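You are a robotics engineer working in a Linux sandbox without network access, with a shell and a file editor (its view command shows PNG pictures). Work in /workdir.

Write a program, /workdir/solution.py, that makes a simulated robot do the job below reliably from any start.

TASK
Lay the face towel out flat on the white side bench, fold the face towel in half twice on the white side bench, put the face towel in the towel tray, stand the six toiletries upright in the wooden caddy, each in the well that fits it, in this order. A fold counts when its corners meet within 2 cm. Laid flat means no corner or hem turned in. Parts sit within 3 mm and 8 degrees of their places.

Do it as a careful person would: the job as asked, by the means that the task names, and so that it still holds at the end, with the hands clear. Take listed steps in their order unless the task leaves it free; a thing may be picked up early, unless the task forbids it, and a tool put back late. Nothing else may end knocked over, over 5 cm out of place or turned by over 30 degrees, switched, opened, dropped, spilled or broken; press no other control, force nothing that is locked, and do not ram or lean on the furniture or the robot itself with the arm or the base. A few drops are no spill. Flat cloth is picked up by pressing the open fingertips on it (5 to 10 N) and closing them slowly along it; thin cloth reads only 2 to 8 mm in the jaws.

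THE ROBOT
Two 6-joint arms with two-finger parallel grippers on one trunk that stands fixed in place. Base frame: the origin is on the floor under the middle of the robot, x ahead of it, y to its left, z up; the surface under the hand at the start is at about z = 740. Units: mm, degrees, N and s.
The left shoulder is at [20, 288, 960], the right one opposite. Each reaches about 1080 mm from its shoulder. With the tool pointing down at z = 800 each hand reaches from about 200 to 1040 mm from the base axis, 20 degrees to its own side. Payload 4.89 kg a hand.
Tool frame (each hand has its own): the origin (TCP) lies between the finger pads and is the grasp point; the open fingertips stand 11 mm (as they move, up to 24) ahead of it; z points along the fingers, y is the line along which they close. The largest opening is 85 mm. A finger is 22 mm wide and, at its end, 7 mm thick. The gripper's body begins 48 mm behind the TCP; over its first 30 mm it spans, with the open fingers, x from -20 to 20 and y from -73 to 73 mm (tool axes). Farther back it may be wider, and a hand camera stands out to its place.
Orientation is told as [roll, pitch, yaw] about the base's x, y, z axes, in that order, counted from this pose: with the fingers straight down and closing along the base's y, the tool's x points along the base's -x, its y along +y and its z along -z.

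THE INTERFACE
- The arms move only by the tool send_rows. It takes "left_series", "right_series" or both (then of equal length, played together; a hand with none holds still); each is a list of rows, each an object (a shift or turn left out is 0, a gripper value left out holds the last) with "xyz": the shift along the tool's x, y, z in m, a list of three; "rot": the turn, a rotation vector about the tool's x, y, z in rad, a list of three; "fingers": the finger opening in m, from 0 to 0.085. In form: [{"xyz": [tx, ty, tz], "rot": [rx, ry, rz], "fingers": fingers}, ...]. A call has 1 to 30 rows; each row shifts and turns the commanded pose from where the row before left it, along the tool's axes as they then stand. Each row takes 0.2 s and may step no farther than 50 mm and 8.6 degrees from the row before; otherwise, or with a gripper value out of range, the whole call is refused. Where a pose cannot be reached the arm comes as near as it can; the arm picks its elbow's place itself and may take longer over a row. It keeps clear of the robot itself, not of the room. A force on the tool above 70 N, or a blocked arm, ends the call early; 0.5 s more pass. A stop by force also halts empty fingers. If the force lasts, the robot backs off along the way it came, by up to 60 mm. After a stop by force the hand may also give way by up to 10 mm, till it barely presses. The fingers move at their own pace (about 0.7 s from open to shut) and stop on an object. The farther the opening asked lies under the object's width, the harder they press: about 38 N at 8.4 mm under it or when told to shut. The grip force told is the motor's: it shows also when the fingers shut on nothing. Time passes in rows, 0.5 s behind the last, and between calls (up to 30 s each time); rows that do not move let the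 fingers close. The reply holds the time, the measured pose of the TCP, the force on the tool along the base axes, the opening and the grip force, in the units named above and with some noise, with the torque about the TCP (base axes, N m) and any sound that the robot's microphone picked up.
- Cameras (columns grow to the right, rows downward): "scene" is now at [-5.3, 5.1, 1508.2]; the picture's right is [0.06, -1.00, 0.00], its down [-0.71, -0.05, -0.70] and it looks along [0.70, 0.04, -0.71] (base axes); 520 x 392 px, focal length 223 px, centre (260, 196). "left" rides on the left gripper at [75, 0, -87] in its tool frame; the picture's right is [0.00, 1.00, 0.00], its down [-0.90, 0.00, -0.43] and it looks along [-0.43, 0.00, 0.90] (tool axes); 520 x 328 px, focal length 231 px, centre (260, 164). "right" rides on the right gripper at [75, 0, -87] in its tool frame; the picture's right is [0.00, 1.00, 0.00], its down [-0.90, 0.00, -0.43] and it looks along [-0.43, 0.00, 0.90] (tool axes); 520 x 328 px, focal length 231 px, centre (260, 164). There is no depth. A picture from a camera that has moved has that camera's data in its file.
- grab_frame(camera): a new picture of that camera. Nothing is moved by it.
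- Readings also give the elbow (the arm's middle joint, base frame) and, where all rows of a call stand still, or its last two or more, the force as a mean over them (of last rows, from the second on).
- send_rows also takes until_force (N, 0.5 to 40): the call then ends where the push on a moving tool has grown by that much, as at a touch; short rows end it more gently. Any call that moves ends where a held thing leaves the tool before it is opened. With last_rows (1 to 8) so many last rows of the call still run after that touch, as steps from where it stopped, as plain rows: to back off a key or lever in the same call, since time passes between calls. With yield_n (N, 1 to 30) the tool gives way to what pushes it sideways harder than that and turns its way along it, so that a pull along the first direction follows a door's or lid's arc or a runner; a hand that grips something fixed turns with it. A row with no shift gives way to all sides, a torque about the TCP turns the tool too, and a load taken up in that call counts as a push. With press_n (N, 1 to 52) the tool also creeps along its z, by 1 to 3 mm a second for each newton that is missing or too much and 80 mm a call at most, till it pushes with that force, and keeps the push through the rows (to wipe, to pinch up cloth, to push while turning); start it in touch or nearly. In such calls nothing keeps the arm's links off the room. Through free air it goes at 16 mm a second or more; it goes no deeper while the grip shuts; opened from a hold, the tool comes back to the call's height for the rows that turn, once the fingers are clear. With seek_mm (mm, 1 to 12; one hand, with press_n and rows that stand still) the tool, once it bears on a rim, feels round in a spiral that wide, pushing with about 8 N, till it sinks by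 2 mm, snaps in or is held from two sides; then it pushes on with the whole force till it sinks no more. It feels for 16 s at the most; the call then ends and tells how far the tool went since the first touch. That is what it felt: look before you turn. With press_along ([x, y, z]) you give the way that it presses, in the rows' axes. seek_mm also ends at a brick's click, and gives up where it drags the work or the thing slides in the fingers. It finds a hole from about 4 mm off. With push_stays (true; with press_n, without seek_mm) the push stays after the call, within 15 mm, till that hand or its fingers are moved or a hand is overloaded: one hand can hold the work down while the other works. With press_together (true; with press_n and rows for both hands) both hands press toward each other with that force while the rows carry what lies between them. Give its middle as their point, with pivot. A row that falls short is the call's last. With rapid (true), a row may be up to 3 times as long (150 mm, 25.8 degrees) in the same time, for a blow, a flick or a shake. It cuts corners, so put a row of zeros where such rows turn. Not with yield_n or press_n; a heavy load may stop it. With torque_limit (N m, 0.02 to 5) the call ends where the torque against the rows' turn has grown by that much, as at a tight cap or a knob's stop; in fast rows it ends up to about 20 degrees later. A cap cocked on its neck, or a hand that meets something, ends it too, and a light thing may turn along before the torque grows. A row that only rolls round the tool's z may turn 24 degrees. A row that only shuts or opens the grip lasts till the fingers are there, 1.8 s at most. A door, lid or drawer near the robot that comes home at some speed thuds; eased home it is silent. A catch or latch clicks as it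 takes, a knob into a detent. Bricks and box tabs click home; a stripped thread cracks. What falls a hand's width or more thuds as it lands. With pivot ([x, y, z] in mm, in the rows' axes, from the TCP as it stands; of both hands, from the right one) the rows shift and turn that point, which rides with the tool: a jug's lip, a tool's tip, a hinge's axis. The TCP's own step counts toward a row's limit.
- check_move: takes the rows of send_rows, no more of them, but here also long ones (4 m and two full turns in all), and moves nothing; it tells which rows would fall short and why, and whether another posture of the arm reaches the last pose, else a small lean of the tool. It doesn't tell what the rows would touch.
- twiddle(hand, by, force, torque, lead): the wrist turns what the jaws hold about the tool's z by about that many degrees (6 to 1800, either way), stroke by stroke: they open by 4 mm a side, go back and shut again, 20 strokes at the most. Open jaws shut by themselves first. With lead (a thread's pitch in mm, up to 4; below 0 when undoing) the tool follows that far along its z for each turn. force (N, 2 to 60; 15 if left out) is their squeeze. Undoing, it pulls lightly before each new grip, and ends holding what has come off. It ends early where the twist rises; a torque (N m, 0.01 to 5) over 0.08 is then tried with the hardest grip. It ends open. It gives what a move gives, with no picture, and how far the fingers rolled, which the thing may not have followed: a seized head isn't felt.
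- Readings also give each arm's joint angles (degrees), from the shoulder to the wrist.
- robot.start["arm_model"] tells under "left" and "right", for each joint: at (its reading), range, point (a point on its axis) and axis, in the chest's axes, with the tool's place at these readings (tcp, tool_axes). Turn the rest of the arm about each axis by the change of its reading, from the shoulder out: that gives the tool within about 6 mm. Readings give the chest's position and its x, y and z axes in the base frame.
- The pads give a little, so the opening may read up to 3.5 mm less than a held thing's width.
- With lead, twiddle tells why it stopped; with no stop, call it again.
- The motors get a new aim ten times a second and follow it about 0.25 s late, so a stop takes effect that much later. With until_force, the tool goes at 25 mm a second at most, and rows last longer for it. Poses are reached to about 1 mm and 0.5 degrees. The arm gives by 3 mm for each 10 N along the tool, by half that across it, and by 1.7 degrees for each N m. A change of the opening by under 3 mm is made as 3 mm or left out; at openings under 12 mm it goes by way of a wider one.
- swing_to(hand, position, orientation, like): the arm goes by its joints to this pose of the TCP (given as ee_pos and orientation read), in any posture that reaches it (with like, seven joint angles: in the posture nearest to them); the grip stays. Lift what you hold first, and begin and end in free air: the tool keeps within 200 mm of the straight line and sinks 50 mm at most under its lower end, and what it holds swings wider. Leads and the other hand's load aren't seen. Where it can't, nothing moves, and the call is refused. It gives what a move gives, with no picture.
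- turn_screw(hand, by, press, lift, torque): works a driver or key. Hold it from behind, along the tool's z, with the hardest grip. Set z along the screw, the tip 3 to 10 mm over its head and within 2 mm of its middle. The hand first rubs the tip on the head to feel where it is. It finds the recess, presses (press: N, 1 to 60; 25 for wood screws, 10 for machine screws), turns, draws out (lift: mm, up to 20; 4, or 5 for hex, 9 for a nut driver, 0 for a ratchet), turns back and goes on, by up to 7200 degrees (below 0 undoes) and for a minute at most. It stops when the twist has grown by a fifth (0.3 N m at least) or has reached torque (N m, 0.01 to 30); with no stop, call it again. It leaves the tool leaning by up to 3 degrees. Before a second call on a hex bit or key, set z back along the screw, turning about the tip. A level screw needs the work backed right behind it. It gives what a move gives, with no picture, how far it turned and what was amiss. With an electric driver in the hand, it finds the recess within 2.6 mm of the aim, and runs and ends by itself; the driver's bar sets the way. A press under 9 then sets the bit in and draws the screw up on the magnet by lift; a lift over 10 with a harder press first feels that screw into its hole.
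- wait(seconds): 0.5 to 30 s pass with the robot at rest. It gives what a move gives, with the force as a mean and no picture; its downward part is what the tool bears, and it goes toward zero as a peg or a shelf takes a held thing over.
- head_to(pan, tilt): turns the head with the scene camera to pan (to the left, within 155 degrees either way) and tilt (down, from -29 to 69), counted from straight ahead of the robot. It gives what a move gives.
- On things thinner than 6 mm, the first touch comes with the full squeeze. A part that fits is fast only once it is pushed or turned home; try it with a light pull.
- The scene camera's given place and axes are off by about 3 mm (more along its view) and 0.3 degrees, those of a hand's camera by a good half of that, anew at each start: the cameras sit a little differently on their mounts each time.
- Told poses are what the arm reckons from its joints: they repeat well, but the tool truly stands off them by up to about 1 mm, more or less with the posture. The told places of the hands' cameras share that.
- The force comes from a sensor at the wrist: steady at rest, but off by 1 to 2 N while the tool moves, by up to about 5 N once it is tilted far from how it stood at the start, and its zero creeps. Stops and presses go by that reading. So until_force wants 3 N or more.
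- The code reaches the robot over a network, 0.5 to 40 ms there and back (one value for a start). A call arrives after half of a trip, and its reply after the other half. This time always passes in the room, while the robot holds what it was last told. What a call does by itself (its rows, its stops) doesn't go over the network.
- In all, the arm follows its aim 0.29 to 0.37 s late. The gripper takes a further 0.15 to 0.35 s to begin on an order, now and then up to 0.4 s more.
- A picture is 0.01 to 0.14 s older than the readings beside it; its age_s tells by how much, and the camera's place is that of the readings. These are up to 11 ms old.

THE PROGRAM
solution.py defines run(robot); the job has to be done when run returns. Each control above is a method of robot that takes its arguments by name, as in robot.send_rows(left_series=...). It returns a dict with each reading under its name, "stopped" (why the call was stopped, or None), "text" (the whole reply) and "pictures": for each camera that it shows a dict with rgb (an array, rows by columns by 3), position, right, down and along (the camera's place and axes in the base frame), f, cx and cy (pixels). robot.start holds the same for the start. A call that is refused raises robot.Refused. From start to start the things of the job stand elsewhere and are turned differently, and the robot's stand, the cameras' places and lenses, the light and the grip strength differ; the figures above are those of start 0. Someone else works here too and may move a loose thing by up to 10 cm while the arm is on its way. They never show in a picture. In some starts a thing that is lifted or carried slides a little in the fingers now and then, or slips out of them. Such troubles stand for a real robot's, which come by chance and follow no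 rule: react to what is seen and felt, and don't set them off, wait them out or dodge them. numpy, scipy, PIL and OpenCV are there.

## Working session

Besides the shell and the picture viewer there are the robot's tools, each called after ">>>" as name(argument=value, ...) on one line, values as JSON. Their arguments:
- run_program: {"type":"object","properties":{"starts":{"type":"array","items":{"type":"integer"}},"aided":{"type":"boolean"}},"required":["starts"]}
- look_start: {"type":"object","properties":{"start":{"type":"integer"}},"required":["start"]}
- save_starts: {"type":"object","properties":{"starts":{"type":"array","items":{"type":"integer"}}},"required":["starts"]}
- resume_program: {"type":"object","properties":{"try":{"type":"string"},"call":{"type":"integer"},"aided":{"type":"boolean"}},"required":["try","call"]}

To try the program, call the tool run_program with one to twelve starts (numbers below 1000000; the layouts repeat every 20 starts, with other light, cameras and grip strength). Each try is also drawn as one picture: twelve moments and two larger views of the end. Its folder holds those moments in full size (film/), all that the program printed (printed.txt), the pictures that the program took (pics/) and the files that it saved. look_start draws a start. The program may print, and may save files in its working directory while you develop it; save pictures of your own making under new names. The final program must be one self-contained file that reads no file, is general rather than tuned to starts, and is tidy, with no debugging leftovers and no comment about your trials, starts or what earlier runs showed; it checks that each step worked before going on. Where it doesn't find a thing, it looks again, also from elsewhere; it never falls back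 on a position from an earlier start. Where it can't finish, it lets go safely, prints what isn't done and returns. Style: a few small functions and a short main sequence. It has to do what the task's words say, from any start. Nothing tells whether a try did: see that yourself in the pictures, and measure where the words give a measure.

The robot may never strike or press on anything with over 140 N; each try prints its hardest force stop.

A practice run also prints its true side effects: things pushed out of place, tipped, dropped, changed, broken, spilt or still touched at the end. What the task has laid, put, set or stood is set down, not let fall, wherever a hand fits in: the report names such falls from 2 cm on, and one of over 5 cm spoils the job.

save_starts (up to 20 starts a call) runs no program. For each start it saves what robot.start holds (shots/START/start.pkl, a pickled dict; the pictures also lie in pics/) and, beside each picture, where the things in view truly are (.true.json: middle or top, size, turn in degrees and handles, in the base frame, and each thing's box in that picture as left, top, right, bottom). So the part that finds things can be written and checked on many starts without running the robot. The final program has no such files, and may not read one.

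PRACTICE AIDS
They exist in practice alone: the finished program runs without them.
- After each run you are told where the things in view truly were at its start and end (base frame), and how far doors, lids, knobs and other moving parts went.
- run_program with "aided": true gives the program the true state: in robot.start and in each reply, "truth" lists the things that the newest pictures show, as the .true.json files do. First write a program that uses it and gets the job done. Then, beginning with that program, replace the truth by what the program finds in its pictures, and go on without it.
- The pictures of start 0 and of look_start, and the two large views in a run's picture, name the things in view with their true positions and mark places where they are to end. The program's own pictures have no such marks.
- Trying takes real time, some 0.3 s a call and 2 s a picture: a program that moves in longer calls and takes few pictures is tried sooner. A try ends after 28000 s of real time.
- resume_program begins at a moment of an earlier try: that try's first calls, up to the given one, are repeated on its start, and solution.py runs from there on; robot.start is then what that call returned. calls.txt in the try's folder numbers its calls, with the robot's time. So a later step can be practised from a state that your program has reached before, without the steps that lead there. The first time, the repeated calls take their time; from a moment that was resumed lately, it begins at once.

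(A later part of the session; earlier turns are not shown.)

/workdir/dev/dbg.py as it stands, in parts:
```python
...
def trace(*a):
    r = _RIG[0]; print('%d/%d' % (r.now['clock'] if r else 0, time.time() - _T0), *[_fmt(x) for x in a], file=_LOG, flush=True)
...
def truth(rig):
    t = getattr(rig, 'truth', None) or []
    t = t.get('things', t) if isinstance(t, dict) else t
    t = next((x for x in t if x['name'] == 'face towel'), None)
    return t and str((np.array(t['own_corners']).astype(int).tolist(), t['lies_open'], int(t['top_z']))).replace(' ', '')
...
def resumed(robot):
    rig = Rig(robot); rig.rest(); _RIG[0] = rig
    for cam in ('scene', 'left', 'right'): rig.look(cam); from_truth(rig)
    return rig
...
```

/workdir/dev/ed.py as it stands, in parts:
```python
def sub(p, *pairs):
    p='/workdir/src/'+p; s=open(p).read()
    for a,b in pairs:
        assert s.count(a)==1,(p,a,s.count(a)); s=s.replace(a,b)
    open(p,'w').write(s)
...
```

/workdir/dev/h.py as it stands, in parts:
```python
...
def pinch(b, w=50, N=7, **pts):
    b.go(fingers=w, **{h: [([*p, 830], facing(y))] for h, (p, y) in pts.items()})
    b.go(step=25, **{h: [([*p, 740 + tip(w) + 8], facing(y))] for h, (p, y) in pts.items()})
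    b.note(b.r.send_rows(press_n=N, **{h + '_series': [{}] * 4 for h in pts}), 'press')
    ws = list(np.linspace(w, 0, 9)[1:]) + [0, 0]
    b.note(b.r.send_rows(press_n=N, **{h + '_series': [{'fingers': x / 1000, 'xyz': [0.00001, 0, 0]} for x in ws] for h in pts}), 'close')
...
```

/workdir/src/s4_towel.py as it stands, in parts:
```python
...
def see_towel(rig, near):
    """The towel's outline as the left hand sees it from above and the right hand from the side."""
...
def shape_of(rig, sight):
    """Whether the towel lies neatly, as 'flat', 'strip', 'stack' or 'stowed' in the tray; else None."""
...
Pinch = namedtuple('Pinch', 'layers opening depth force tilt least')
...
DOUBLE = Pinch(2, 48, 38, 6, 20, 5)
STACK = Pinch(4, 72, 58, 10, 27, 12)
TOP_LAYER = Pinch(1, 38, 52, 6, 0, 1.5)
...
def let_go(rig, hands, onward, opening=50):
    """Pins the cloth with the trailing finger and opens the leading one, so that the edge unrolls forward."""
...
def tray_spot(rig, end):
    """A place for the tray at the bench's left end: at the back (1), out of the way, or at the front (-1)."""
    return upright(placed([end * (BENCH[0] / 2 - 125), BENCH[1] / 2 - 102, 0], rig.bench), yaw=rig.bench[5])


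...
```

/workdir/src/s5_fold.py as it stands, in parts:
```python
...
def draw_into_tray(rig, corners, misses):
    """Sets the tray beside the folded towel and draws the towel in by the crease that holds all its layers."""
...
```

```bash
cd /workdir; cat src/s2_vision.py src/s3_things.py
```

```text
# ---------------------------------------------------------------- seeing

# Hue, its tolerance and least saturation, measured against the white of the bench.
COLOURS = {'teal': (178, 15, .2), 'pink': (20, 13, .2), 'lilac': (66, 20, .1), 'blue': (140, 18, .07),
           'mint': (214, 19, .07), 'yellow': (-74, 9, .12), 'wood': (-55, 10, .16),
           'tan': (-42, 12, .1), 'amber': (-21, 18, .07), 'gold': (-62, 20, .12)}
BENCH = (485, 990)
GAMMA = 2.2


class View:
    """One picture, balanced on the bench's white, with its camera."""

    def __init__(self, picture, bench, offset=None):
        self.calibrated = offset is not None
        self.eye = np.asarray(picture['position'], float) + (offset if self.calibrated else 0)
        self.axes = np.array([picture['right'], picture['down'], picture['along']], float)
        self.focal = picture['f']
        self.middle = np.array([picture['cx'], picture['cy']]) - 0.5
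        self.light = cv2.GaussianBlur((np.asarray(picture['rgb'], np.float32) + 4) ** GAMMA, (0, 0), 0.7)
        light = np.log(self.light) / GAMMA
        red, green, blue = light.transpose(2, 0, 1)
        self.tone = np.dstack([red - green, blue - green, light.mean(2)])
        self.hidden = np.zeros(red.shape, np.uint8)
        self.on_bench = self.bench_mask(bench)
        pale = (np.hypot(red - green, blue - green) < 0.25) & (self.tone[..., 2] > 4.4)
        sample = self.tone[pale & self.on_bench] if (pale & self.on_bench).sum() > 500 else self.tone[pale]
        self.tone -= np.median(sample, 0)
        self.hue = np.degrees(np.arctan2(self.tone[..., 1], self.tone[..., 0]))
        self.saturation = np.hypot(self.tone[..., 0], self.tone[..., 1])

    def pixels(self, points):
        seen = (np.asarray(points, float) - self.eye) @ self.axes.T
        return self.focal * seen[..., :2] / np.maximum(seen[..., 2:], 5) + self.middle

    def ground(self, pixels, z=TOP):
        """Where the rays through these pixels meet the level plane at z."""
        rays = (np.asarray(pixels) - self.middle) / self.focal @ self.axes[:2] + self.axes[2]
        return self.eye[:2] + rays[..., :2] * (z - self.eye[2]) / np.minimum(rays[..., 2:], -1e-3)

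    def bench_mask(self, bench, z=TOP):
        if bench is None:
            return np.ones(self.hidden.shape, bool)
        grid = np.moveaxis(np.indices(self.hidden.shape)[::-1], 0, 2)
        local = (self.ground(grid, z) - bench[:2]) @ turn(bench)[:2, :2]
        return (abs(local) < np.divide(BENCH, 2)).all(2)

    def paint(self, image, points, value=1, margin=0):
        """Fills the outline of a convex body in an image."""
        hull = cv2.convexHull(np.clip(self.pixels(points) + margin, -3000, 3000).astype(np.float32))
        return cv2.fillConvexPoly(image, np.round(hull * 16).astype(np.int32), value, shift=4)

    def hide_hand(self, pose, width):
        sections = finger_sections(width) + [1.5, 1.5, -1.5, 1.5]
        for side, k in itertools.product((1, -1), range(len(sections) - 1)):
            points = section_points(sections[k:k + 2], side) @ tool_axes(pose).T + pose[:3]
            if ((points - self.eye) @ self.axes[2]).min() > 5:
                self.paint(self.hidden, points)

    def without(self, bodies):
        """The same picture with these convex bodies counted as hidden."""
        view = copy.copy(self)
        view.hidden = self.hidden.copy()
        for points in bodies:
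            view.paint(view.hidden, points + 0.08 * (points - points.mean(0)))
        return view

    @functools.lru_cache(40)
    def mask(self, colour):
        level = self.tone[..., 2]
        if colour == 'black':
            found = (level < -0.7) & (self.saturation < 0.2)
        elif colour == 'white':
            found = (level > -0.7) & (self.saturation < 0.08)
        else:
            hue, tolerance, least = COLOURS[colour]
            found = (abs(wrap(self.hue - hue)) < tolerance) & (self.saturation > least)
        return found & (self.hidden == 0)

    def towel(self):
        """For each pixel, about the share of it that the towel fills."""
        inside = self.mask('teal')
        if not inside.any():
            return np.zeros(inside.shape, np.float32)
        tint = -self.tone[..., 0]
        excess = self.light[..., 1] * (1 - np.exp(-GAMMA * tint))
        share = np.maximum(excess / np.median(excess[inside]), tint / (0.6 * np.median(tint[inside])))
        return share * cv2.dilate(inside.astype(np.uint8), np.ones((5, 5)))


def sample(image, pixels, outside=0):
    pixels = np.asarray(pixels, np.float32)
    return cv2.remap(np.asarray(image, np.float32), pixels[..., 0], pixels[..., 1], cv2.INTER_LINEAR,
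                     borderMode=cv2.BORDER_CONSTANT, borderValue=(outside,) * 4)


def near_first(view, parts, pose):
    return sorted(parts, key=lambda part: (part[0] is not None,
                                           np.linalg.norm(placed(part[1].mean(0), pose) - view.eye)))


def edges(view, parts, pose, covered):
    """Model points on the visible outlines of convex parts, and the outlines' normals in the picture."""
    covered = covered.copy()
    points, normals = [], []
    for colour, shape in near_first(view, parts, pose):
        pixels = view.pixels(placed(shape, pose))
        loop = cv2.convexHull(pixels.astype(np.float32), returnPoints=False)[:, 0]
        loop = np.r_[loop, loop[0]]
        sides = np.diff(pixels[loop], axis=0)
        run = np.r_[0, np.cumsum(np.linalg.norm(sides, axis=1))]
        at = np.arange(1, run[-1], max(2, run[-1] / 300))
        spots = np.stack([np.interp(at, run, c) for c in shape[loop].T], 1)
        sides = sides[np.searchsorted(run, at) - 1]
        seen = sample(covered, view.pixels(placed(spots, pose))[None], 1)[0] == 0
        points.append(spots[seen])
        normals.append((sides[:, ::-1] * [1, -1] / np.linalg.norm(sides, axis=1, keepdims=True))[seen])
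        if colour:
            view.paint(covered, placed(shape, pose))
    return np.vstack(points), np.vstack(normals)


def edge_offsets(view, pixels, normals, span):
    """How far along each normal the picture's edge lies, in pixels, and how clear it is (0 to 1)."""
    steps = np.arange(-span - 1.5, span + 1.6, 0.5)
    line = sample(view.light, pixels[:, None] + normals[:, None] * steps[:, None], np.nan)
    line = line / (GAMMA * line.mean(1, keepdims=True)) @ [[2.5, 0, 1 / 3], [-2.5, -2.5, 1 / 3], [0, 2.5, 1 / 3]]
    slope = np.nan_to_num(np.linalg.norm(line[:, 2:] - line[:, :-2], axis=2))
    before, here, after = slope[:, :-2], slope[:, 1:-1], slope[:, 2:]
    peaks = (here >= before) & (here > after)
    best = np.argmax(peaks * here * np.exp(-0.5 * (steps[2:-2] / span) ** 2), 1)
    before, here, after, found = (a[np.arange(len(best)), best] for a in (before, here, after, peaks))
    fine = 0.25 * (after - before) / np.maximum(2 * here - before - after, 1e-6)
    return (steps[2:-2][best] + fine) * found, np.clip(here / 0.1 - 0.2, 0, 1) * found


def fit(views, parts, pose, free=(0, 1, 5), spans=(4, 3, 2, 2)):
    """Draws the model's outlines onto the pictures' edges; gives its pose and the share that agrees."""
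    pose, free, agreed = np.array(pose, float), list(free), 0.0
    for span in spans:
        slopes, misses, weights = [], [], []
        for view in views:
            points, normals = edges(view, parts, pose, view.hidden)
            if len(points) < 10:
                continue
            pixels = view.pixels(placed(points, pose))
            miss, weight = edge_offsets(view, pixels, normals, span)
            slopes.append(np.stack([((view.pixels(placed(points, pose + 0.1 * np.eye(6)[k])) - pixels)
                                     * normals).sum(1) / 0.1 for k in free], 1))
            misses.append(miss)
            weights.append(weight)
        if not slopes:
            return pose, 0.0
        slope, miss, clear = np.vstack(slopes), np.concatenate(misses), np.concatenate(weights)
        change = np.zeros(len(free))
        for scale in (span, span / 2, span / 4, span / 4):
            weight = clear / (1 + ((miss - slope @ change) / scale) ** 2)
            change = np.linalg.solve(slope.T * weight @ slope + 0.05 * np.eye(len(free)), slope.T @ (weight * miss))
        pose[free] += change
        agreed = np.mean((abs(miss - slope @ change) < 0.7) & (clear > 0.1))
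    return pose, agreed


def match(view, parts, pose, span):
    """Slides the model's colours over the picture; gives the best place and its score (1 at best)."""
    margin = 150
    canvas = np.pad(np.zeros_like(view.hidden), margin)
    parts = [part for part in near_first(view, parts, pose)[::-1] if part[0]]
    for k, (_, shape) in enumerate(parts):
        view.paint(canvas, placed(shape, pose), k + 1, margin)
    rim = (cv2.dilate(canvas, np.ones((7, 7))) > 0) & (canvas == 0)
    x, y, w, h = cv2.boundingRect(rim.astype(np.uint8))
    if min(w, h) < 8:
        return pose, 0.0
    drawn, rim = canvas[y:y + h, x:x + w], rim[y:y + h, x:x + w]

    def slide(mask, stencil):
        field = np.pad(mask, span + margin)[y:y + h + 2 * span, x:x + w + 2 * span]
        return cv2.matchTemplate(field.astype(np.float32), stencil.astype(np.float32), cv2.TM_CCORR)

    weights = [(0.3 if colour == 'white' else 1) * (drawn == k + 1) for k, (colour, _) in enumerate(parts)]
    score = sum(slide(view.mask(colour), weight - 0.7 * rim * (colour != 'white'))
                for (colour, _), weight in zip(parts, weights))
    score /= np.maximum(slide(view.hidden == 0, sum(weights)), max(0.6 * sum(weights).sum(), 20))
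    _, best, _, where = cv2.minMaxLoc(score)
    middle = placed(parts[0][1].mean(0), pose)
    moved = view.ground(view.pixels(middle) + where - span, middle[2])
    return shifted(pose, moved - middle[:2]), best


# ---------------------------------------------------------------- the rigid things

# size: length, width, height; symmetry: the turn after which it looks the same (0: round);
# parts: convex bodies with their colours; well: its place in the caddy.
Model = namedtuple('Model', 'size symmetry parts well', defaults=[None])

TOILETRIES = {
    'mask jar': Model((48, 48, 36), 0, [('mint', lathe((22.6, 0), (24, 1.8), (24, 26.3))),
                                        ('white', lathe((24, 26.3), (24, 35.8)))], (-62, -27)),
    'face soap': Model((50, 22, 38), 180, [('lilac', block(49.8, 21.8, 38, 1.6, 1.2))], (6, -27)),
    'balm stick': Model((29, 29, 54), 0, [('yellow', lathe((13.9, 0), (14.5, 2), (14.5, 35.3))),
                                          ('white', lathe((14.5, 35.3), (14.5, 53.5)))], (72, -27)),
    'face oil': Model((28, 28, 75), 90, [('amber', block(27.2, 27.2, 47, 3, 2.4)),
                                         ('gold', lathe((8.6, 47), (8.6, 56))),
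                                         ('black', lathe((5.6, 56), (5.6, 70.5), (2.6, 75)))], (-2, 31)),
    'mask brush': Model((22, 22, 78), 0, [('black', lathe((9.6, 0), (10.6, 0.8), (10.6, 44.4))),
                                          ('gold', lathe((10.8, 44.4), (10.8, 54.5))),
                                          ('tan', lathe((9.5, 54.5), (12.4, 62), (12.5, 70), (10.4, 75), (4, 78)))],
                        (66, 31)),
    'toner bottle': Model((36, 36, 84), 0, [('blue', lathe((16.7, 0), (18, 1), (18, 58.1), (11.3, 66))),
                                            ('white', lathe((11, 67.7), (11, 83)))], (-68, 31)),
}
WELL_RIMS = {name: (None, (oblong(*np.add(m.size[:2], 1.9), 22) if m.symmetry else ring(m.size[0] / 2 + 1, 22))
                    + [*m.well, 0]) for name, m in TOILETRIES.items()}
MODELS = {**TOILETRIES,
          'caddy': Model((200, 118, 22), 360, [('wood', block(200, 118, 22)), *WELL_RIMS.values()]),
          'tray': Model((225, 225, 22), 90, [('pink', np.vstack([oblong(218, 218, 0, 18), oblong(224, 224, 8, 21),
                                                                 oblong(224, 224, 22, 21)]))])}


def body(name, pose):
    return placed(np.vstack([shape for _, shape in MODELS[name].parts]), pose)


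def shown(view, name, pose):
    """The share of a thing's outlines that is neither hidden nor outside the picture."""
    points = np.vstack([shape[np.linspace(0, len(shape) - 1, 16).astype(int)] for _, shape in MODELS[name].parts])
    return 1 - sample(view.hidden, view.pixels(placed(points, pose))[None], 1).mean()


def over(pose, size, xy):
    """Whether a point lies over the oblong of this size at this pose."""
    return (abs((xy[:2] - pose[:2]) @ turn(pose)[:2, :2]) < np.divide(size[:2], 2)).all()


def lies(pose):
    return abs(pose[3:5]).max() > 45


@functools.lru_cache(None)
def extent(name, roll, pitch):
    """The low and the high corner of the box around a thing that is tipped like this."""
    points = body(name, np.array([0, 0, 0, roll, pitch, 0]))
    return points.min(0), points.max(0)


def settle(view, name, pose, spans=(4, 3, 2, 2)):
    """Fits a thing near this pose; gives the pose and how well it explains the picture."""
    model = MODELS[name]
    free = [0, 1] + [5] * bool(model.symmetry or lies(pose)) + [2] * (name not in TOILETRIES and not view.calibrated)
    fitted, agreed = fit([view], model.parts, pose, free, spans)
    if abs(fitted[2] - pose[2]) > 10 or (name == 'caddy' and agreed < 0.68):
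        return pose, 0.0
    score = agreed * match(view, model.parts, fitted, 1)[1]
    return np.r_[view.ground(view.pixels(fitted[:3]), pose[2]), pose[2], fitted[3:]], score


def support(rig, view, name, pixel):
    """The height of what a thing seen at this pixel rests on: the bench or, for a toiletry, perhaps the caddy."""
    size = MODELS['caddy'].size
    raised = name in TOILETRIES and 'caddy' in rig.things and over(
        rig.things['caddy'], size, view.ground(pixel, TOP + size[2] + MODELS[name].size[1] / 2))
    return TOP + size[2] * raised


def candidates(rig, view, name, tip):
    """Rough poses of a thing that rests with this roll and pitch, one for each patch of its colours on the bench."""
    model = MODELS[name]
    yaws = range(0, 360 if any(tip) else min(model.symmetry, 180) or 1, 10)
    for colour, shape in model.parts:
        if colour in (None, 'white', 'gold'):
            continue
        found = (view.mask(colour) & view.on_bench).astype(np.uint8)
        _, _, stats, middles = cv2.connectedComponentsWithStats(found)
        for k in np.argsort(-stats[1:, 4])[:4] + 1:
            z = support(rig, view, name, middles[k]) - extent(name, *tip)[0][2]
            poses = [np.array([0, 0, z, *tip, yaw]) for yaw in yaws]
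            xy = view.ground(middles[k], placed(shape.mean(0), poses[0])[2])
            area = stats[k, 4] * (np.linalg.norm(view.eye - [*xy, TOP]) / view.focal) ** 2
            if 0.1 < area / (model.size[0] * model.size[1]) < 8:
                span = int(max(stats[k, 2:4]) / 3) + 4
                pose, score = max((match(view, model.parts, shifted(p, xy - placed(shape.mean(0), p)[:2]), span)
                                   for p in poses), key=lambda option: option[1])
                if score > 0.3:
                    yield from (pose + [0, 0, 0, 0, 0, yaw] for yaw in range(0, model.symmetry or 1, 180))


def find(rig, views, name):
    """The pose of a thing in these pictures, or None; a toiletry that is not where it was may have tipped over."""
    known = rig.things.get(name)
    options = [] if known is None else [(*settle(view, name, known), view) for view in views]
    tips = [(0, 0)]
    if name in TOILETRIES and (known is None or any(shown(view, name, known) > 0.8 for view in views)):
        tips += [(0, 90)] + [(90, 0)] * (MODELS[name].symmetry == 180)
    if max((option[1] for option in options), default=0) < 0.45:
        spans = (4, 3, 2, 2) if name in TOILETRIES else (14, 10, 7, 4, 3, 2, 2)
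        options += [(*settle(view, name, pose, spans), view)
                    for view in views for tip in tips for pose in candidates(rig, view, name, tip)]
    options = [(score - gap(pose, view.eye) / 1000, pose) for pose, score, view in options
               if score > 0.33 and over(rig.bench, BENCH, pose)
               and shown(view, name, pose) > (0.8 if name in TOILETRIES else 0.4)]
    trace('find', name, max(options, key=lambda option: option[0], default=(0, None)))  #dbg
    return max(options, key=lambda option: option[0], default=(0, None))[1]


def find_bench(views, near):
    """Looks for the bench's front and side edges around a place that is on it."""
    xs, ys = near[0] + np.arange(-500, 400, 4.0), near[1] + np.arange(-800, 800, 4.0)
    grid = np.stack(np.meshgrid(xs, ys, [TOP], indexing='ij'), -1)[:, :, 0]
    shade = sum(sample(view.mask('white') - 0.5 * (view.hidden == 0), view.pixels(grid)) for view in views)
    depth, length = BENCH[0] // 4, BENCH[1] // 4
    stencil = np.pad(np.pad(np.zeros((depth - 26, length - 12)), 6, constant_values=1), 6, constant_values=-1)[:-12]
    where = cv2.minMaxLoc(cv2.matchTemplate(shade, stencil.astype(np.float32), cv2.TM_CCORR))[3]
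    rough = upright((xs[where[1] + 6] + BENCH[0] / 2 - 2, ys[where[0] + 6] + BENCH[1] / 2 - 2))
    return fit(views, [(None, oblong(*BENCH, 0))], rough)[0]


def update(rig, views, names, forget=True):
    """Renews the places of things from pictures, and forgets those that are no longer there."""
    for name in names:
        known = rig.things.get(name)
        pose = find(rig, views, name)
        if pose is not None:
            rig.things[name] = pose
        elif forget and known is not None and any(shown(view, name, known) > 0.97 for view in views):
            del rig.things[name]


def lookout(rig, hand, along, across):
    """A high pose from which the hand's camera looks down on a part of the bench."""
    return within_reach(hand, upright(placed([along - 70, across, 0], rig.bench), 1080, 0, 10))


def survey(rig, names, forget=True):
    """Looks over the bench, from ever new places until all these things are known."""
    spots = [((0, 160), (0, -300)), ((60, 330), (60, -160)), ((-70, 100), (-70, -430)), ((110, 230), (110, -360))]
    for left, right in spots:
        rig.move({'left': [lookout(rig, 'left', *left)], 'right': [lookout(rig, 'right', *right)]}, width=85)
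        update(rig, [rig.look(hand) for hand in HANDS], names, forget)
        if all(name in rig.things for name in names):
            return True
    return False


def locate_bench(rig):
    """Finds the towel with the head's camera, then the bench around it with the hands' cameras."""
    for pan in (None, 0, 20, -20):
        if pan is not None:
            rig.move({hand: [upright((450, 450 * SIDE[hand]), 1100)] for hand in HANDS})
            rig.now = rig.robot.head_to(pan=pan, tilt=45)
        view = rig.look('scene')
        rows, columns = np.nonzero(cv2.erode(view.mask('teal').astype(np.uint8), np.ones((3, 3))))
        if len(rows) > 100:
            near = view.ground([np.median(columns), np.median(rows)], TOP + 20)
            rig.bench = upright(near + [50, 0])
            rig.move({'left': [lookout(rig, 'left', 0, 160)], 'right': [lookout(rig, 'right', 0, -300)]}, width=85)
            rig.bench = find_bench([rig.look(hand) for hand in HANDS], near)
            trace('bench', rig.bench)  #dbg
            return
    raise Stuck('the towel is nowhere to be seen')


# ---------------------------------------------------------------- keeping clear

# The room left under a carried thing, in case it slides down in the fingers.
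SLIDE = 30.0


def clearance(rig, points, leave_out=()):
    """The least distance from these points to the things, the wall and the basket beside the bench."""
    local = (points - rig.bench[:3]) @ turn(rig.bench)
    gaps = [BENCH[0] / 2 - local[:, 0], np.maximum(local[:, 1] + BENCH[1] / 2 + 20, local[:, 2] - 135)]
    for name, pose in rig.things.items():
        if name not in leave_out:
            low, high = extent(name, *pose[3:5])
            local = (points - pose[:3]) @ turn(upright(pose, yaw=pose[5]))
            aside = (np.maximum(low - local, local - high)[:, :2].max(1) if MODELS[name].symmetry or lies(pose)
                     else np.hypot(local[:, 0], local[:, 1]) - MODELS[name].size[0] / 2 - 2)
            above = local[:, 2] - high[2]
            gaps.append(np.maximum(aside, above if name in TOILETRIES else 3 * above))
    return min(g.min() for g in gaps)


def ease(rig, hand, pose, points, leave_out=()):
    """How much room there is at a pose, both to obstacles and to the end of the arm's reach."""
    wrist = wrist_points(hand, pose)
    return min(clearance(rig, np.vstack([points @ tool_axes(pose).T + pose[:3], wrist]), leave_out),
               wrist[:, 2].min() - TOP, reach_left(hand, pose) + 5)


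def travel(rig, hand, goal, width=None, load=None):
    """Takes a hand up, across and down to a goal, by the lowest route that keeps it and its load clear."""
    start, best = rig.pose(hand), (-np.inf, None)
    points = hand_points(max(rig.width(hand), width or 0))
    for pull, level in itertools.product((0, 60, 130, 200), (860, 885, 910, 935, 0)):
        ends = [shifted(p, up=max(level - p[2], 0)) for p in (start, goal)]
        inner = [shifted(p, pull * unit(SHOULDER[hand][:2] - p[:2])) for p in ends]
        way = [ends[0], *inner, ends[1]] if pull else ends
        steps = [p for a, b in zip(way, way[1:]) for p in np.linspace(a, b, int(np.linalg.norm(a - b) / 12) + 2)]
        room = min(ease(rig, hand, p, points) for p in steps)
        if load is not None:
            room = min(room, *(clearance(rig, load @ tool_axes(p).T + p[:3] - [0, 0, SLIDE]) for p in steps))
        if room > best[0] + 1:
            best = room, way
        if room >= 8:
            break
    way = [p for p, before in zip([*best[1], goal], [start, *best[1]]) if abs(p - before).max() > 0.5] or [goal]
    trace('travel', best[0], len(way))  #dbg
    return rig.move({hand: way}, 45 if load is None else 25, width)


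def park(rig, hand):
    pose = upright((500, 470 * SIDE[hand]), 1050)
    if gap(rig.pose(hand), pose) > 10:
        rig.move({hand: [pose]})


def calibrate(rig, hand, name):
    """Finds where a hand's camera really sits, by looking at the tray or the caddy from three sides."""
    local = (rig.things[name][:3] - rig.bench[:3]) @ turn(rig.bench)
    spot = placed([min(local[0], BENCH[0] / 2 - 110), local[1], 0], rig.bench)
    slopes, places = [], []
    for yaw in (-75, 0, 75):
        travel(rig, hand, within_reach(hand, upright(spot, 900 if name == 'caddy' else 950, yaw), 15), 85)
        rig.rest()
        view = rig.look(hand)
        found = find(rig, [view], name)
        if found is None:
            return False
        slopes.append(np.c_[-tool_axes(rig.pose(hand)), np.eye(3)[:, :2]])
        places.append(fit([view], MODELS[name].parts, found, (0, 1, 2, 5))[0][:3] - [0, 0, TOP])
    slopes, places = np.vstack(slopes), np.concatenate(places)
    answer = np.linalg.lstsq(slopes, places, rcond=None)[0]
    trace('calibrate', hand, answer, slopes @ answer - places)  #dbg
    if abs(slopes @ answer - places).max() > 1.5:
        return False
    rig.lens_offset[hand] = rig.lens_offset.get(hand, 0) + answer[:3]
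    rig.things[name] = upright(answer[3:], yaw=found[5])
    return True
```

```bash
cd /workdir; cat src/s6_toiletries.py src/s9_main.py; cat dev/dbg.py dev/m_x.py dev/ed.py dev/lg.sh
```

```text
# ---------------------------------------------------------------- the toiletries

WELL_FLOOR = 9.0
WELL_DEPTH = 13.0

# A thing in the jaws: its yaw from the tool's, its base in the camera's frame, how well that
# explained the picture, its body in tool axes, and whether it was lying when it was taken.
Held = namedtuple('Held', 'name width twist base score load lay')


def seat(rig, name):
    """The pose of a toiletry standing in its well."""
    caddy = rig.things['caddy']
    return upright(placed([*TOILETRIES[name].well, 0], caddy), TOP + WELL_FLOOR, caddy[5])


def grasp_pose(name, rest, width, pitch, yaw):
    """The tool's pose that holds a standing thing just above the depth of a well, or a lying one by its middle."""
    under = 9 * np.cos(np.radians(pitch)) + 11 * abs(np.sin(np.radians(pitch)))
    if lies(rest):
        point = placed([0, 0, max(0.47 * TOILETRIES[name].size[2], 21)], rest)
    else:
        point = placed([0, 0, under + (28 if name == 'toner bottle' else 19)], rest)
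    floor = rest[2] + extent(name, *rest[3:5])[0][2]
    pose = upright(point, max(point[2], floor + 3 + under), yaw, pitch)
    pose[:3] -= tool_axes(pose)[:, 2] * (tip_lead(width) - 9)
    return pose


def best_grasp(rig, name, rest, width, pitch, yaws, spare):
    """The yaw with the most room to hold a thing here with the jaws this much wider, as (room, pose)."""
    points = hand_points(width + spare)
    poses = [grasp_pose(name, rest, width, pitch, yaw) for yaw in yaws]
    rooms = [min(ease(rig, 'right', p, points, [name]), reach_left('right', shifted(p, up=80)) + 5, 9)
             - abs(p[5]) / 100 for p in poses]
    return max(rooms), poses[int(np.argmax(rooms))]


def standing_yaws(name, rest, width):
    """The yaws of the tool that shut it across this width of a standing thing."""
    model = TOILETRIES[name]
    if not model.symmetry:
        return np.arange(-150, 151, 15)
    return wrap(rest[5] + 90 * (width > model.size[1] + 9) + np.arange(0, 360, model.symmetry))


def plan(rig, name):
    """How to take a toiletry, as (room, width, pose): so that it can go into its well, or else be stood up."""
    rest, sizes, options = rig.things[name], TOILETRIES[name].size, []
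    if lies(rest):
        width, axis = sizes[0] if rest[3] else sizes[1], heading(turn(rest)[:, 2])
        for pitch, flips in ((55, [0]), (-35, [180]), (0, [0, 180])):
            room, pick = best_grasp(rig, name, rest, width, pitch, wrap(axis + np.array(flips)), 14)
            options.append((room - 3 * (pitch == 0), width, pick))
    else:
        well = seat(rig, name)
        for width, pitch in itertools.product(set(sizes[:2]), (0, -8, 8, -16, 16, -24, 24, -32, 32)):
            room, pick = best_grasp(rig, name, rest, width, pitch, standing_yaws(name, rest, width), 14)
            room = min(room, best_grasp(rig, name, well, width, pitch, standing_yaws(name, well, width), 8)[0])
            options.append((room - abs(pitch) / 8 - (width > sizes[1]), width, pick))
    return max(options, key=lambda option: option[0])


def best_order(rig, loose):
    """The order of the loose toiletries that leaves the hand the most room at its tightest step."""
    @functools.lru_cache(None)
    def search(left):
        scene = copy.copy(rig)
        scene.things = {**rig.things, **{name: seat(rig, name) for name in loose if name not in left}}
        best = (-np.inf, ()) if left else (4, ())
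        for name in left:
            room = plan(scene, name)[0] if best[0] < 4 else -np.inf
            if room > best[0]:
                later, order = search(tuple(other for other in left if other != name))
                best = max(best, (min(room, later), (name, *order)))
        return best
    loose = sorted(loose, key=lambda name: not lies(rig.things[name]))
    trace('order', search(tuple(loose)), search.cache_info().currsize)  #dbg
    return search(tuple(loose))[1]


def move_caddy(rig, pose, seated):
    rig.things['caddy'] = pose
    rig.things.update({name: seat(rig, name) for name in seated})


def toiletry_bodies(rig, leave_out=None):
    return [body(name, pose) for name, pose in rig.things.items() if name in TOILETRIES and name != leave_out]


def in_well(rig, view, name):
    """Whether a toiletry is seen standing on its well's floor, by those of its colours that differ from the wood."""
    well, shares = seat(rig, name), []
    clear = view.without([b for b in toiletry_bodies(rig, name) if gap(b.mean(0), view.eye) < gap(well, view.eye)])
    for rise in (0, WELL_DEPTH):
        view, hits = clear, []
        for colour, shape in near_first(view, TOILETRIES[name].parts, well):
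            points = placed(np.maximum(shape + [0, 0, rise], [-99, -99, WELL_DEPTH]), well)
            if colour != 'gold':
                hits += list(view.mask(colour)[view.paint(np.zeros_like(view.hidden), points) > view.hidden])
            view = view.without([points])
        shares.append(sum(hits) / max(len(hits), 60))
    trace('inwell', name, len(hits), shares, item_truth(rig, name))  #dbg
    return shares[0] > max(0.37, shares[1] - 0.03)


def look_round(rig, seated, held=None):
    """Notes the toiletries that are seen in their wells, and renews the loose ones and the caddy."""
    rig.rest()
    tool = rig.pose('right')
    view = rig.look('right').without([held.load @ tool_axes(tool).T + tool[:3]] if held else [])
    seated += [name for name in TOILETRIES if name in rig.things and name not in seated
               and gap(rig.things[name], seat(rig, name)) < 15 and in_well(rig, view, name)]
    update(rig, [view], [name for name in TOILETRIES if name not in [*seated, held and held.name]])
    update(rig, [view.without(toiletry_bodies(rig))], ['caddy'], forget=not held)
    if 'caddy' in rig.things:
        move_caddy(rig, rig.things['caddy'], seated)


def holding(rig):
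    return rig.width('right') > 8


def release(rig, opening):
    rig.grip(['right'], opening)
    rig.move({'right': [shifted(rig.pose('right'), up=75)]}, step=25)


def take_hold(rig, name, width):
    """Shuts the jaws on a thing and sees just how it sits in them; None if they missed it."""
    rig.grip(['right'], 0)
    trace('gripped', name, rig.width('right'))  #dbg
    if abs(rig.width('right') - width + 0.5) > 3:
        return None
    rig.rest()
    view, tool, rest = rig.look('right'), rig.pose('right'), rig.things.pop(name)
    twist = 90 * round((rest[5] - tool[5]) / 90)
    pose, agreed = fit([view], TOILETRIES[name].parts, np.r_[rest[:5], tool[5] + twist], (0, 1))
    score = agreed * match(view, TOILETRIES[name].parts, pose, 1)[1]
    trace('held', name, (pose[:3] - tool[:3]) @ tool_axes(tool), agreed, score, pose[:2] - rest[:2])  #dbg
    return Held(name, rig.width('right'), twist, view.axes @ (pose[:3] - view.eye), score,
                (body(name, pose) - tool[:3]) @ tool_axes(tool), lies(rest))


def pick_up(rig, name, seated):
    """Looks at a toiletry from close above and grips it, if it is still where it was and there is room."""
    room, width, pick = plan(rig, name)
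    before = rig.things[name]
    trace('plan', name, room, width, pick)  #dbg
    arrived = travel(rig, 'right', shifted(pick, up=75), width + 14)
    look_round(rig, seated)
    if not arrived or 'caddy' not in rig.things or abs(rig.things.get(name, np.inf) - before).max() > 8:
        return None
    pick = grasp_pose(name, rig.things[name], width, pick[4], pick[5] + rig.things[name][5] - before[5])
    if ease(rig, 'right', pick, hand_points(width + 14), [name]) < min(room - 3, 3):
        return None
    held = rig.move({'right': [shifted(pick, up=75), pick]}, step=5, until_force=6) and take_hold(rig, name, width)
    if not held:
        release(rig, width + 14)
    return held


def carry(rig, held, goal):
    """Takes the held thing over a goal and lowers it there by feel; tells whether it is still in the jaws."""
    if travel(rig, 'right', shifted(goal, up=SLIDE + 5), load=held.load):
        rig.move({'right': [goal]}, step=5, until_force=5)
    rig.rest()
    return holding(rig)


def see_held(rig, held, view):
    """The pose of the held thing, also if it has slid down in the fingers; None if it cannot be made out."""
    base, parts = view.eye + held.base @ view.axes, TOILETRIES[held.name].parts
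    pose, options = upright(base, base[2], rig.pose('right')[5] + held.twist), []
    for slide in range(0, 25, 3):
        seen, agreed = fit([view], parts, shifted(pose, up=-slide), (2,))
        options.append((agreed * match(view, parts, seen, 1)[1] / held.score - 0.15 * (slide > 0), seen))
    score, seen = max(options, key=lambda option: option[0])
    trace('hover', held.name, rig.width('right') - held.width, seen[:3] - base, score, options[0][0])  #dbg
    return seen if score > 0.35 and abs(rig.width('right') - held.width) < 2 else None


def lower_into_well(rig, held, goal, bearing):
    """Lowers the held thing by feel, at the goal and just beside it; tells whether it reached the well's floor."""
    for aside in ([0, 0], *(1.1 * toward(goal[5] + bearing + angle) for angle in (0, 180, 90, 270))):
        aim = shifted(goal, aside)
        for _ in range(2):
            rig.move({'right': [shifted(aim, up=WELL_DEPTH + 4)]}, step=5, until_force=5)
            if gap(rig.pose('right'), aim) < 0.5:
                break
        rig.move({'right': [shifted(aim, up=-1.5)]}, step=2.5, until_force=4)
        trace('lowered', aside, rig.pose('right')[:3] - aim[:3], rig.force('right'))  #dbg
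        if abs(rig.width('right') - held.width) > 2:
            break
        if rig.pose('right')[2] < goal[2] + 5:
            return True
    return False


def put_in_well(rig, held, seated):
    """Carries the held thing to its well, lines it up by sight and lowers it; tells whether it went in."""
    name, pitch = held.name, rig.pose('right')[4]
    for attempt in range(4):
        well = seat(rig, name)
        yaws = standing_yaws(name, well, held.width)
        hover = shifted(best_grasp(rig, name, well, held.width, pitch, yaws, 8)[1], up=WELL_DEPTH + 14)
        if not carry(rig, held, hover):
            return False
        view = rig.look('right')
        base = see_held(rig, held, view)
        if base is None:
            return False
        caddy, agreed = fit([view.without([body(name, base), *toiletry_bodies(rig)])], MODELS['caddy'].parts,
                            rig.things['caddy'], spans=(10, 7, 4, 3, 2, 2))
        trace('caddy', caddy - rig.things['caddy'], agreed)  #dbg
        if agreed < 0.7:
            rig.move({'right': [within_reach('right', shifted(hover, up=110))]}, step=25)
            look_round(rig, seated, held)
            continue
        move_caddy(rig, caddy, seated)
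        well = seat(rig, name)
        twist = wrap(well[5] - base[5], 90) if TOILETRIES[name].symmetry else 0
        goal = rig.pose('right') + np.r_[well[:3] - base[:3], 0, 0, twist]
        if gap(well, base) < 8 and lower_into_well(rig, held, goal, 45 * attempt):
            rig.things[name] = well
            return True
    return False


def free_spot(rig):
    """A place in the middle of the bench with room all round for the right hand."""
    spots = {(x, y): placed([x, y, 0], rig.bench) for x in range(-120, 61, 30) for y in range(-150, 101, 50)}
    return spots[max(spots, key=lambda local: -np.hypot(*local) / 20 + min(
        clearance(rig, spots[local][None]), reach_left('right', upright(spots[local], 800)) + 30, 130))]


def set_aside(rig, held):
    """Sets the held thing down on a free place, to take it afresh; one that lay is stood up if the tool is aslant."""
    pitch, spot = rig.pose('right')[4], free_spot(rig)
    pitch -= 90 * np.sign(pitch) * (held.lay and abs(pitch) > 20)
    goals = [upright(spot, 0, yaw, pitch) for yaw in (-90, 90)]
    goals = [shifted(goal, up=TOP - (held.load @ tool_axes(goal)[2]).min()) for goal in goals]
    goal = max(goals, key=lambda pose: min(ease(rig, 'right', pose, hand_points(85)), 30)
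               - abs(pose[5] - rig.pose('right')[5]) / 100)
    if carry(rig, held, shifted(goal, up=SLIDE)):
        rig.move({'right': [shifted(goal, up=-3)]}, step=3, until_force=4)
    trace('aside', rig.pose('right') - goal, rig.width('right'))  #dbg


def find_missing(rig, seated):
    """Looks over the bench and into the caddy for whatever is not known."""
    survey(rig, ['caddy', *(name for name in TOILETRIES if name not in seated)])
    park(rig, 'left')
    if 'caddy' in rig.things and not all(name in rig.things for name in TOILETRIES):
        rig.things.update({name: seat(rig, name) for name in TOILETRIES if name not in rig.things})
        travel(rig, 'right', overlook('right', rig.things['caddy'], 900), 85)
        look_round(rig, seated)


def fill_caddy(rig):
    """Stands the toiletries in their wells, looking for them again whenever one is not where it was."""
    seated = []
    for attempt in range(30):
        if attempt == 0 or not all(name in rig.things for name in ['caddy', *TOILETRIES]):
            find_missing(rig, seated)
        loose = [name for name in TOILETRIES if name in rig.things and name not in seated]
        if not loose or 'caddy' not in rig.things:
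            break
        if 'right' not in rig.lens_offset:
            calibrate(rig, 'right', 'caddy')
        held = pick_up(rig, best_order(rig, loose)[0], seated)
        if held:
            if (held.lay or not put_in_well(rig, held, seated)) and holding(rig):
                set_aside(rig, held)
            release(rig, held.width + 8)
            look_round(rig, seated)
    if len(seated) < len(TOILETRIES):
        raise Stuck('these are not in their wells: ' + ', '.join(name for name in TOILETRIES if name not in seated))


# ---------------------------------------------------------------- the job

def take_stock(rig):
    """Finds the bench and the things on it."""
    locate_bench(rig)
    survey(rig, list(MODELS))
    if 'tray' not in rig.things:
        raise Stuck('the tray is nowhere to be seen')
    calibrate(rig, 'left', 'tray')


def hands_clear(rig):
    """Sets down by feel whatever a hand still holds, and takes both hands away."""
    for hand in HANDS:
        if rig.now[hand + '_grip_force'] > 5:
            rig.move({hand: [shifted(rig.pose(hand), up=TOP + 20 - rig.pose(hand)[2])]}, step=5, until_force=4)
            rig.grip([hand], rig.width(hand) + 14)
    for hand in HANDS:
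        rig.move({hand: [shifted(rig.pose(hand), up=max(890 - rig.pose(hand)[2], 0))]})
        park(rig, hand)


def run(robot):
    rig = Rig(robot)
    steps = [(take_stock, 'find the things'),
             (put_towel_away, 'lay the towel flat, fold it twice and put it in the tray'),
             (fill_caddy, 'stand the toiletries in the caddy')]
    try:
        while steps:
            steps[0][0](rig)
            steps.pop(0)
    except (Stuck, robot.Refused) as reason:
        print(f'Stopped, as {reason}. Not done:', '; '.join(words for _, words in steps))
    hands_clear(rig)
    rig.look('scene'); trace('END', truth(rig))  #dbg
import pickle, time, os
_T0 = time.time(); _LOG = open('log.txt', 'w'); _N = [0]; _RIG = [None]
def _fmt(a):
    if isinstance(a, dict): return ' '.join(k[0] + _fmt(v) for k, v in a.items())
    if isinstance(a, (np.ndarray, list, tuple)): return '[' + ','.join(_fmt(x) for x in a) + ']'
    if isinstance(a, (float, np.floating)): return ('%.2f' if abs(a) < 1 else '%.1f' if abs(a) < 100 else '%.0f') % a
    return str(a)
def trace(*a):
    r = _RIG[0]; print('%d/%d' % (r.now['clock'] if r else 0, time.time() - _T0), *[_fmt(x) for x in a], file=_LOG, flush=True)
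def keep(rig, cam, pic, offset):
    _RIG[0] = rig
    pickle.dump({'pic': pic, 'offset': offset, 'bench': rig.bench, 'things': rig.things, 'truth': getattr(rig, 'truth', None), 'last': {k: v for k, v in rig.now.items() if k not in ('pictures', 'arm_model')}}, open('look_%03d_%s.pkl' % (_N[0], cam), 'wb'))
    trace('look', _N[0], cam); _N[0] += 1
def truth(rig):
    t = getattr(rig, 'truth', None) or []
    t = t.get('things', t) if isinstance(t, dict) else t
    t = next((x for x in t if x['name'] == 'face towel'), None)
    return t and str((np.array(t['own_corners']).astype(int).tolist(), t['lies_open'], int(t['top_z']))).replace(' ', '')
TRUE = {'toner bottle': 'toner bottle', 'face oil bottle': 'face oil', 'mask brush': 'mask brush', 'mask jar': 'mask jar', 'wrapped face soap': 'face soap', 'balm stick': 'balm stick', 'wooden caddy': 'caddy', 'towel tray': 'tray'}
def from_truth(rig):
    t = rig.truth; t = t.get('things', t) if isinstance(t, dict) else t
    for x in t:
        c = x.get('centre') or x.get('top')
        if x['name'] in TRUE: rig.things[TRUE[x['name']]] = upright(c, yaw=x['yaw'])
        if x['name'] == 'white side bench': rig.bench = upright(c)
        if x['name'] == 'pink pyjama shorts': rig.bench = upright((round((c[0] + 126) / 50) * 50 - 2.5, c[1] + 606))
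def resumed(robot):
    rig = Rig(robot); rig.rest(); _RIG[0] = rig
    for cam in ('scene', 'left', 'right'): rig.look(cam); from_truth(rig)
    return rig
def note(rig, text, cam='right'):
    rig.look(cam); trace('NOTE', _N[0] - 1, text, truth(rig), rig.pose('left'), rig.width('left'))

def item_truth(rig, name):
    t = getattr(rig, 'truth', None) or []
    t = t.get('things', t) if isinstance(t, dict) else t
    return next((str([x['centre'], x['yaw']]).replace('.0', '').replace(' ', '') for x in t if TRUE.get(x['name']) == name and 'centre' in x), None)
def pick():
    for k in range(999):
        try: os.mkdir('/tmp/variant_%d' % k); return k
        except FileExistsError: pass
DROP = [2.5]
def pinch_pose(hand, edge, yaw, pinch, z=TOP + 3, width=None):
    width = width or pinch.opening
    tilt = min(np.arcsin(DROP[0] * pinch.layers / (width + 7)), np.radians(pinch.tilt))
    middle = edge.point + edge.inward * (pinch.depth - width / 2 * np.cos(tilt))
    homeward = edge.along * np.sign(edge.along @ (SHOULDER[hand][:2] - middle))
    return tips_at(hand, middle, z - width / 2 * np.sin(tilt), yaw, -np.degrees(tilt) * edge.inward, width, 10 * homeward + 2.5 * edge.inward)
ORDER = []
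def corners_now(rig):
    C = np.array(eval(truth(rig))[0])
    if not ORDER: ORDER.extend(np.argsort(C[:, 2]))
    return C[ORDER]
VARIANTS = [(2.5, 50, 36, 10, 27), (2.5, 44, 30, 10, 27), (2.5, 38, 24, 10, 27), (3.3, 50, 36, 10, 40), (3.3, 44, 30, 18, 40), (2.5, 72, 58, 20, 27)]
def run(robot):
    rig = resumed(robot); K = pick(); goal = tray_spot(rig, -1)[:2] - [0, 234]
    sight = see_towel(rig, goal)
    for n in range(len(VARIANTS)):
        v = VARIANTS[(n + 3 * K) % len(VARIANTS)]; DROP[0] = v[0]; pinch = Pinch(4, *v[1:], 3)
        before = corners_now(rig); hang = np.zeros(4)
        edge, length = crossing(side_facing(sight.corners, [0, 1]), 0.5); onward = -edge.inward
        yaw = cloth_yaw(rig, 'left', edge, pinch); rig.move({'right': [np.array([420, goal[1] - 230, 920, 0, -50, 35.])]})
        taken = pinch_edge(rig, 'left', edge, yaw, pinch, 26); w = rig.width('left'); z = rig.pose('left')[2]
        start = edge.point - (pinch.depth - 5) * onward
        if taken:
            rig.move({'left': [tips_at('left', start + d * onward, TOP + h, yaw) for d, h in ((0, 28), (-25, 100), (-60, 200))]}, step=25)
            rig.rest(); note(rig, 'hang'); hang = corners_now(rig)[:, 2] - TOP
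            rig.move({'left': [tips_at('left', start + d * onward, TOP + h, yaw) for d, h in ((-60, 170), (40, 110), (120, 50), (150, 20))]}, step=30)
        let_go(rig, ['left'], onward, 60)
        sight = see_towel(rig, edge.point + 50 * onward); after = corners_now(rig)
        d = ((after - after[0]) - (before - before[0]))[1:, :2]
        trace('TRIAL', v, w, z, 'hang', hang.astype(int), np.round(d @ onward).astype(int), np.round(d @ edge.along).astype(int), np.round((after - after[0])[1:, :2] @ onward).astype(int))
        if shape_of(rig, sight) is None and sight.stray > 25: break
        a = heading(crossing(side_facing(sight.corners, [0, 1]), 0.5)[0].inward) + 90
        s = tips_at('left', sight.corners.mean(0), TOP + 24, wrap(a), width=85); park(rig, 'right')
        travel(rig, 'left', shifted(s, up=36), 85); rig.move({'left': [s]}, step=15); rig.send({'left': [{}] * 7}, press_n=6)
        rig.move({'left': [upright(goal, rig.pose('left')[2], 0)]}, step=15, press_n=6); rig.move({'left': [shifted(rig.pose('left'), up=80)]})
        sight = see_towel(rig, goal)
def sub(p, *pairs):
    p='/workdir/src/'+p; s=open(p).read()
    for a,b in pairs:
        assert s.count(a)==1,(p,a,s.count(a)); s=s.replace(a,b)
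    open(p,'w').write(s)
def redef(p, name, text):
    """replace a top-level def"""
    import re
    p='/workdir/src/'+p; s=open(p).read()
    m=re.search(r'^def %s\(.*?(?=^\S|\Z)'%name, s, re.S|re.M) if False else None
    a=s.index('def %s('%name); m=re.search(r'\n\n\n(?=\S)|\n*\Z', s[a:]); b=a+m.start()
    s=s[:a]+text.strip('\n')+s[b:] if text.strip() else s[:a]+s[b:].lstrip('\n')
    open(p,'w').write(s)
#!/bin/bash
# lg.sh run [from] [to] : compact log between robot times
awk -F'[/ ]' -v a=${2:-0} -v b=${3:-99999} '$1>=a && $1<=b' /workdir/runs/$1/log.txt | grep -v 'None\]$' | sed -E 's/stopped in row ([0-9]+) \(([a-z]+) hand\): (.{22}).* ([lr]\[[-0-9.,]*\] [lr]\[)/STOP\1 \3 \4/; s/,0\.00/,0/g; s/\/[0-9]+ / /' | cut -c1-140
```

```bash
cd /workdir; cp -r src src_060; python3 - <<'E'
import sys; sys.path.insert(0,'dev')
from ed import *
sub('s4_towel.py', ("STACK = Pinch(4, 72, 58, 10, 27, 12)", "STACK = Pinch(4, 44, 30, 10, 27, 6)"))
sub('s5_fold.py', ("let_go(rig, ['left'], onward, 60)", "let_go(rig, ['left'], onward, pinch.opening - 10)"))
E
cat > dev/m_x.py <<'E'
ORDER = []
def corners_now(rig):
    C = np.array(eval(truth(rig))[0])
    if not ORDER: ORDER.extend(np.argsort(C[:, 2]))
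    return C[ORDER]
def spread_of(C): return max(np.linalg.norm(a - b) for a in C for b in C)
def run(robot):
    rig = resumed(robot); goal = tray_spot(rig, -1)[:2] - [0, 234]
    sight = see_towel(rig, goal); before = corners_now(rig)
    for misses in range(3):
        taken = draw_into_tray(rig, sight.corners, misses)
        sight = see_towel(rig, sight.loop.mean(0))
        if taken: break
    after = corners_now(rig)
    trace('TRIAL', misses, shape_of(rig, sight), (before - before[0])[1:], (after - after[0])[1:], spread_of(before[:, :2]), spread_of(after[:, :2]), spread_of(after), (sight.corners - rig.things['tray'][:2]))
E
dev/build.sh m_x.py
```

```text
1570 solution.py
```

>>> resume_program(try="045_start22", call=145, aided=true)

```text
start 22: the program ran to its end; ended at 296 s after 36 calls; force stops 0; side effects: none; picture: runs/060_start22/film.png
truly, at the start (base frame, mm): face towel middle [673.0, 178.0, 763.0], its own corners [[779.0, 213.0, 745.0], [672.0, 140.0, 742.0], [728.0, 100.0, 743.0], [589.0, 313.0, 743.0]], 25% lying open; white side bench top [748.0, 140.0, 740.0], turned 90.0 degrees; towel tray top [778.0, 455.0, 744.0], turned -93.0 degrees; wooden caddy middle [822.0, -114.0, 751.0], turned -1.0 degrees; toner bottle middle [638.0, -86.0, 782.0], turned 65.0 degrees; face oil bottle middle [556.0, -306.0, 777.0], turned 68.0 degrees; mask brush middle [609.0, -277.0, 779.0], turned -56.0 degrees; mask jar middle [659.0, -193.0, 758.0], turned -21.0 degrees; wrapped face soap middle [884.0, -232.0, 759.0], turned -162.0 degrees; balm stick middle [538.0, -173.0, 767.0], turned 66.0 degrees; pink pyjama shorts middle [621.0, -466.0, 781.0], its own corners (two of the hem, then the upper outer ends)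 [[577.0, -451.0, 745.0], [585.0, -562.0, 746.0], [698.0, -566.0, 745.0], [720.0, -437.0, 747.0]], the middle of its top edge [649.0, -532.0, 745.0], 17% lying open; washing basket middle [625.0, -486.0, 780.0], turned -90.0 degrees; towel tray middle [778.0, 455.0, 751.0], turned -93.0 degrees
truly, at the end (base frame, mm): face towel middle [633.0, 533.0, 756.0], its own corners [[707.0, 452.0, 754.0], [708.0, 448.0, 761.0], [703.0, 459.0, 768.0], [693.0, 455.0, 747.0]], 26% lying open; white side bench top [748.0, 140.0, 740.0], turned 90.0 degrees; towel tray top [632.0, 530.0, 744.0], turned -90.0 degrees; wooden caddy middle [822.0, -114.0, 751.0], turned -1.0 degrees; toner bottle middle [638.0, -86.0, 782.0], turned 65.0 degrees; mask jar middle [659.0, -193.0, 758.0], turned -21.0 degrees; wrapped face soap middle [884.0, -232.0, 759.0], turned -162.0 degrees; balm stick middle [538.0, -173.0, 767.0], turned 66.0 degrees; light switch rocker middle [986.0, 450.0, 1143.0], turned to 7.0 degrees (shut -7.0, open 7.0); towel tray middle [632.0, 530.0, 751.0], turned -90.0 degrees
truly, parts that move: light switch rocker turns from -7 (shut) to 7 (open) degrees: 7 at the start, 7 to 7 on the way, 7 at the end
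```

```bash
cd /workdir; grep -E 'TRIAL|pinched|shape' runs/060_start22/log.txt; ls runs/060_start22 | head -50
```

```text
278/73 pinched left 9.6 [627,360,768,-26.2,-0.10,-6.3] [1.1,0.70,11.1] None
296/118 shape [164,159,164,161] 3.4 1.0
296/118 TRIAL 0 stowed [[15,-3,7],[17,-5,15],[9,5,20]] [[14,-3,7],[15,-7,14],[10,4,21]] 17.7 16.6 23.6 [[-83.4,-73.7],[77.4,-85.5],[84.4,78.4],[-74.4,90.0]]
calls.txt
film
film.png
log.txt
look_000_scene.pkl
look_001_left.pkl
look_002_right.pkl
look_003_left.pkl
look_004_right.pkl
look_005_left.pkl
look_006_left.pkl
look_007_left.pkl
look_008_left.pkl
look_009_left.pkl
look_010_right.pkl
pics
printed.txt
solution.py
```

>>> resume_program(try="045_start25", call=331, aided=true)

```text
start 25: the program ran to its end; ended at 597 s after 36 calls; force stops 0; side effects: none; picture: runs/061_start25/film.png
truly, at the start (base frame, mm): face towel middle [722.0, 146.0, 764.0], its own corners [[765.0, 256.0, 743.0], [738.0, 124.0, 742.0], [797.0, 161.0, 753.0], [582.0, 192.0, 743.0]], 23% lying open; white side bench top [797.0, 90.0, 740.0], turned 90.0 degrees; towel tray top [852.0, 427.0, 744.0], turned -95.0 degrees; wooden caddy middle [861.0, -177.0, 751.0], turned 47.0 degrees; toner bottle middle [629.0, -190.0, 782.0], turned 90.0 degrees; face oil bottle middle [668.0, -247.0, 777.0], turned -163.0 degrees; mask brush middle [893.0, -328.0, 779.0], turned 154.0 degrees; mask jar middle [729.0, -344.0, 758.0], turned 43.0 degrees; wrapped face soap middle [604.0, -323.0, 759.0], turned 164.0 degrees; balm stick middle [618.0, -380.0, 767.0], turned 48.0 degrees; towel tray middle [852.0, 427.0, 751.0], turned -95.0 degrees; light switch rocker middle [1036.0, 400.0, 1143.0], turned to 7.0 degrees (shut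 -7.0, open 7.0); pink pyjama shorts middle [671.0, -516.0, 781.0], its own corners (two of the hem, then the upper outer ends) [[627.0, -501.0, 745.0], [635.0, -612.0, 746.0], [748.0, -616.0, 745.0], [770.0, -487.0, 747.0]], the middle of its top edge [699.0, -582.0, 745.0], 17% lying open; washing basket middle [675.0, -536.0, 780.0], turned -90.0 degrees
truly, at the end (base frame, mm): face towel middle [679.0, 488.0, 756.0], its own corners [[735.0, 393.0, 763.0], [742.0, 401.0, 756.0], [735.0, 401.0, 747.0], [734.0, 408.0, 772.0]], 26% lying open; white side bench top [797.0, 90.0, 740.0], turned 90.0 degrees; towel tray top [680.0, 483.0, 744.0], turned -90.0 degrees; wooden caddy middle [861.0, -177.0, 751.0], turned 47.0 degrees; toner bottle middle [629.0, -190.0, 782.0], turned 90.0 degrees; face oil bottle middle [668.0, -247.0, 777.0], turned -163.0 degrees; mask brush middle [893.0, -328.0, 779.0], turned 154.0 degrees; mask jar middle [729.0, -344.0, 758.0], turned 43.0 degrees; light switch rocker middle [1036.0, 400.0, 1143.0], turned to 7.0 degrees (shut -7.0, open 7.0); towel tray middle [680.0, 483.0, 751.0], turned -90.0 degrees; door lever middle [1072.0, 761.0, 1021.0], turned to -0.0 degrees (shut 0.0, open 40.0)
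truly, parts that move: light switch rocker turns from -7 (shut) to 7 (open) degrees: 7 at the start, 7 to 7 on the way, 7 at the end; door lever turns from 0 (shut) to 40 (open) degrees: -0 at the start, -0 to -0 on the way, -0 at the end
```

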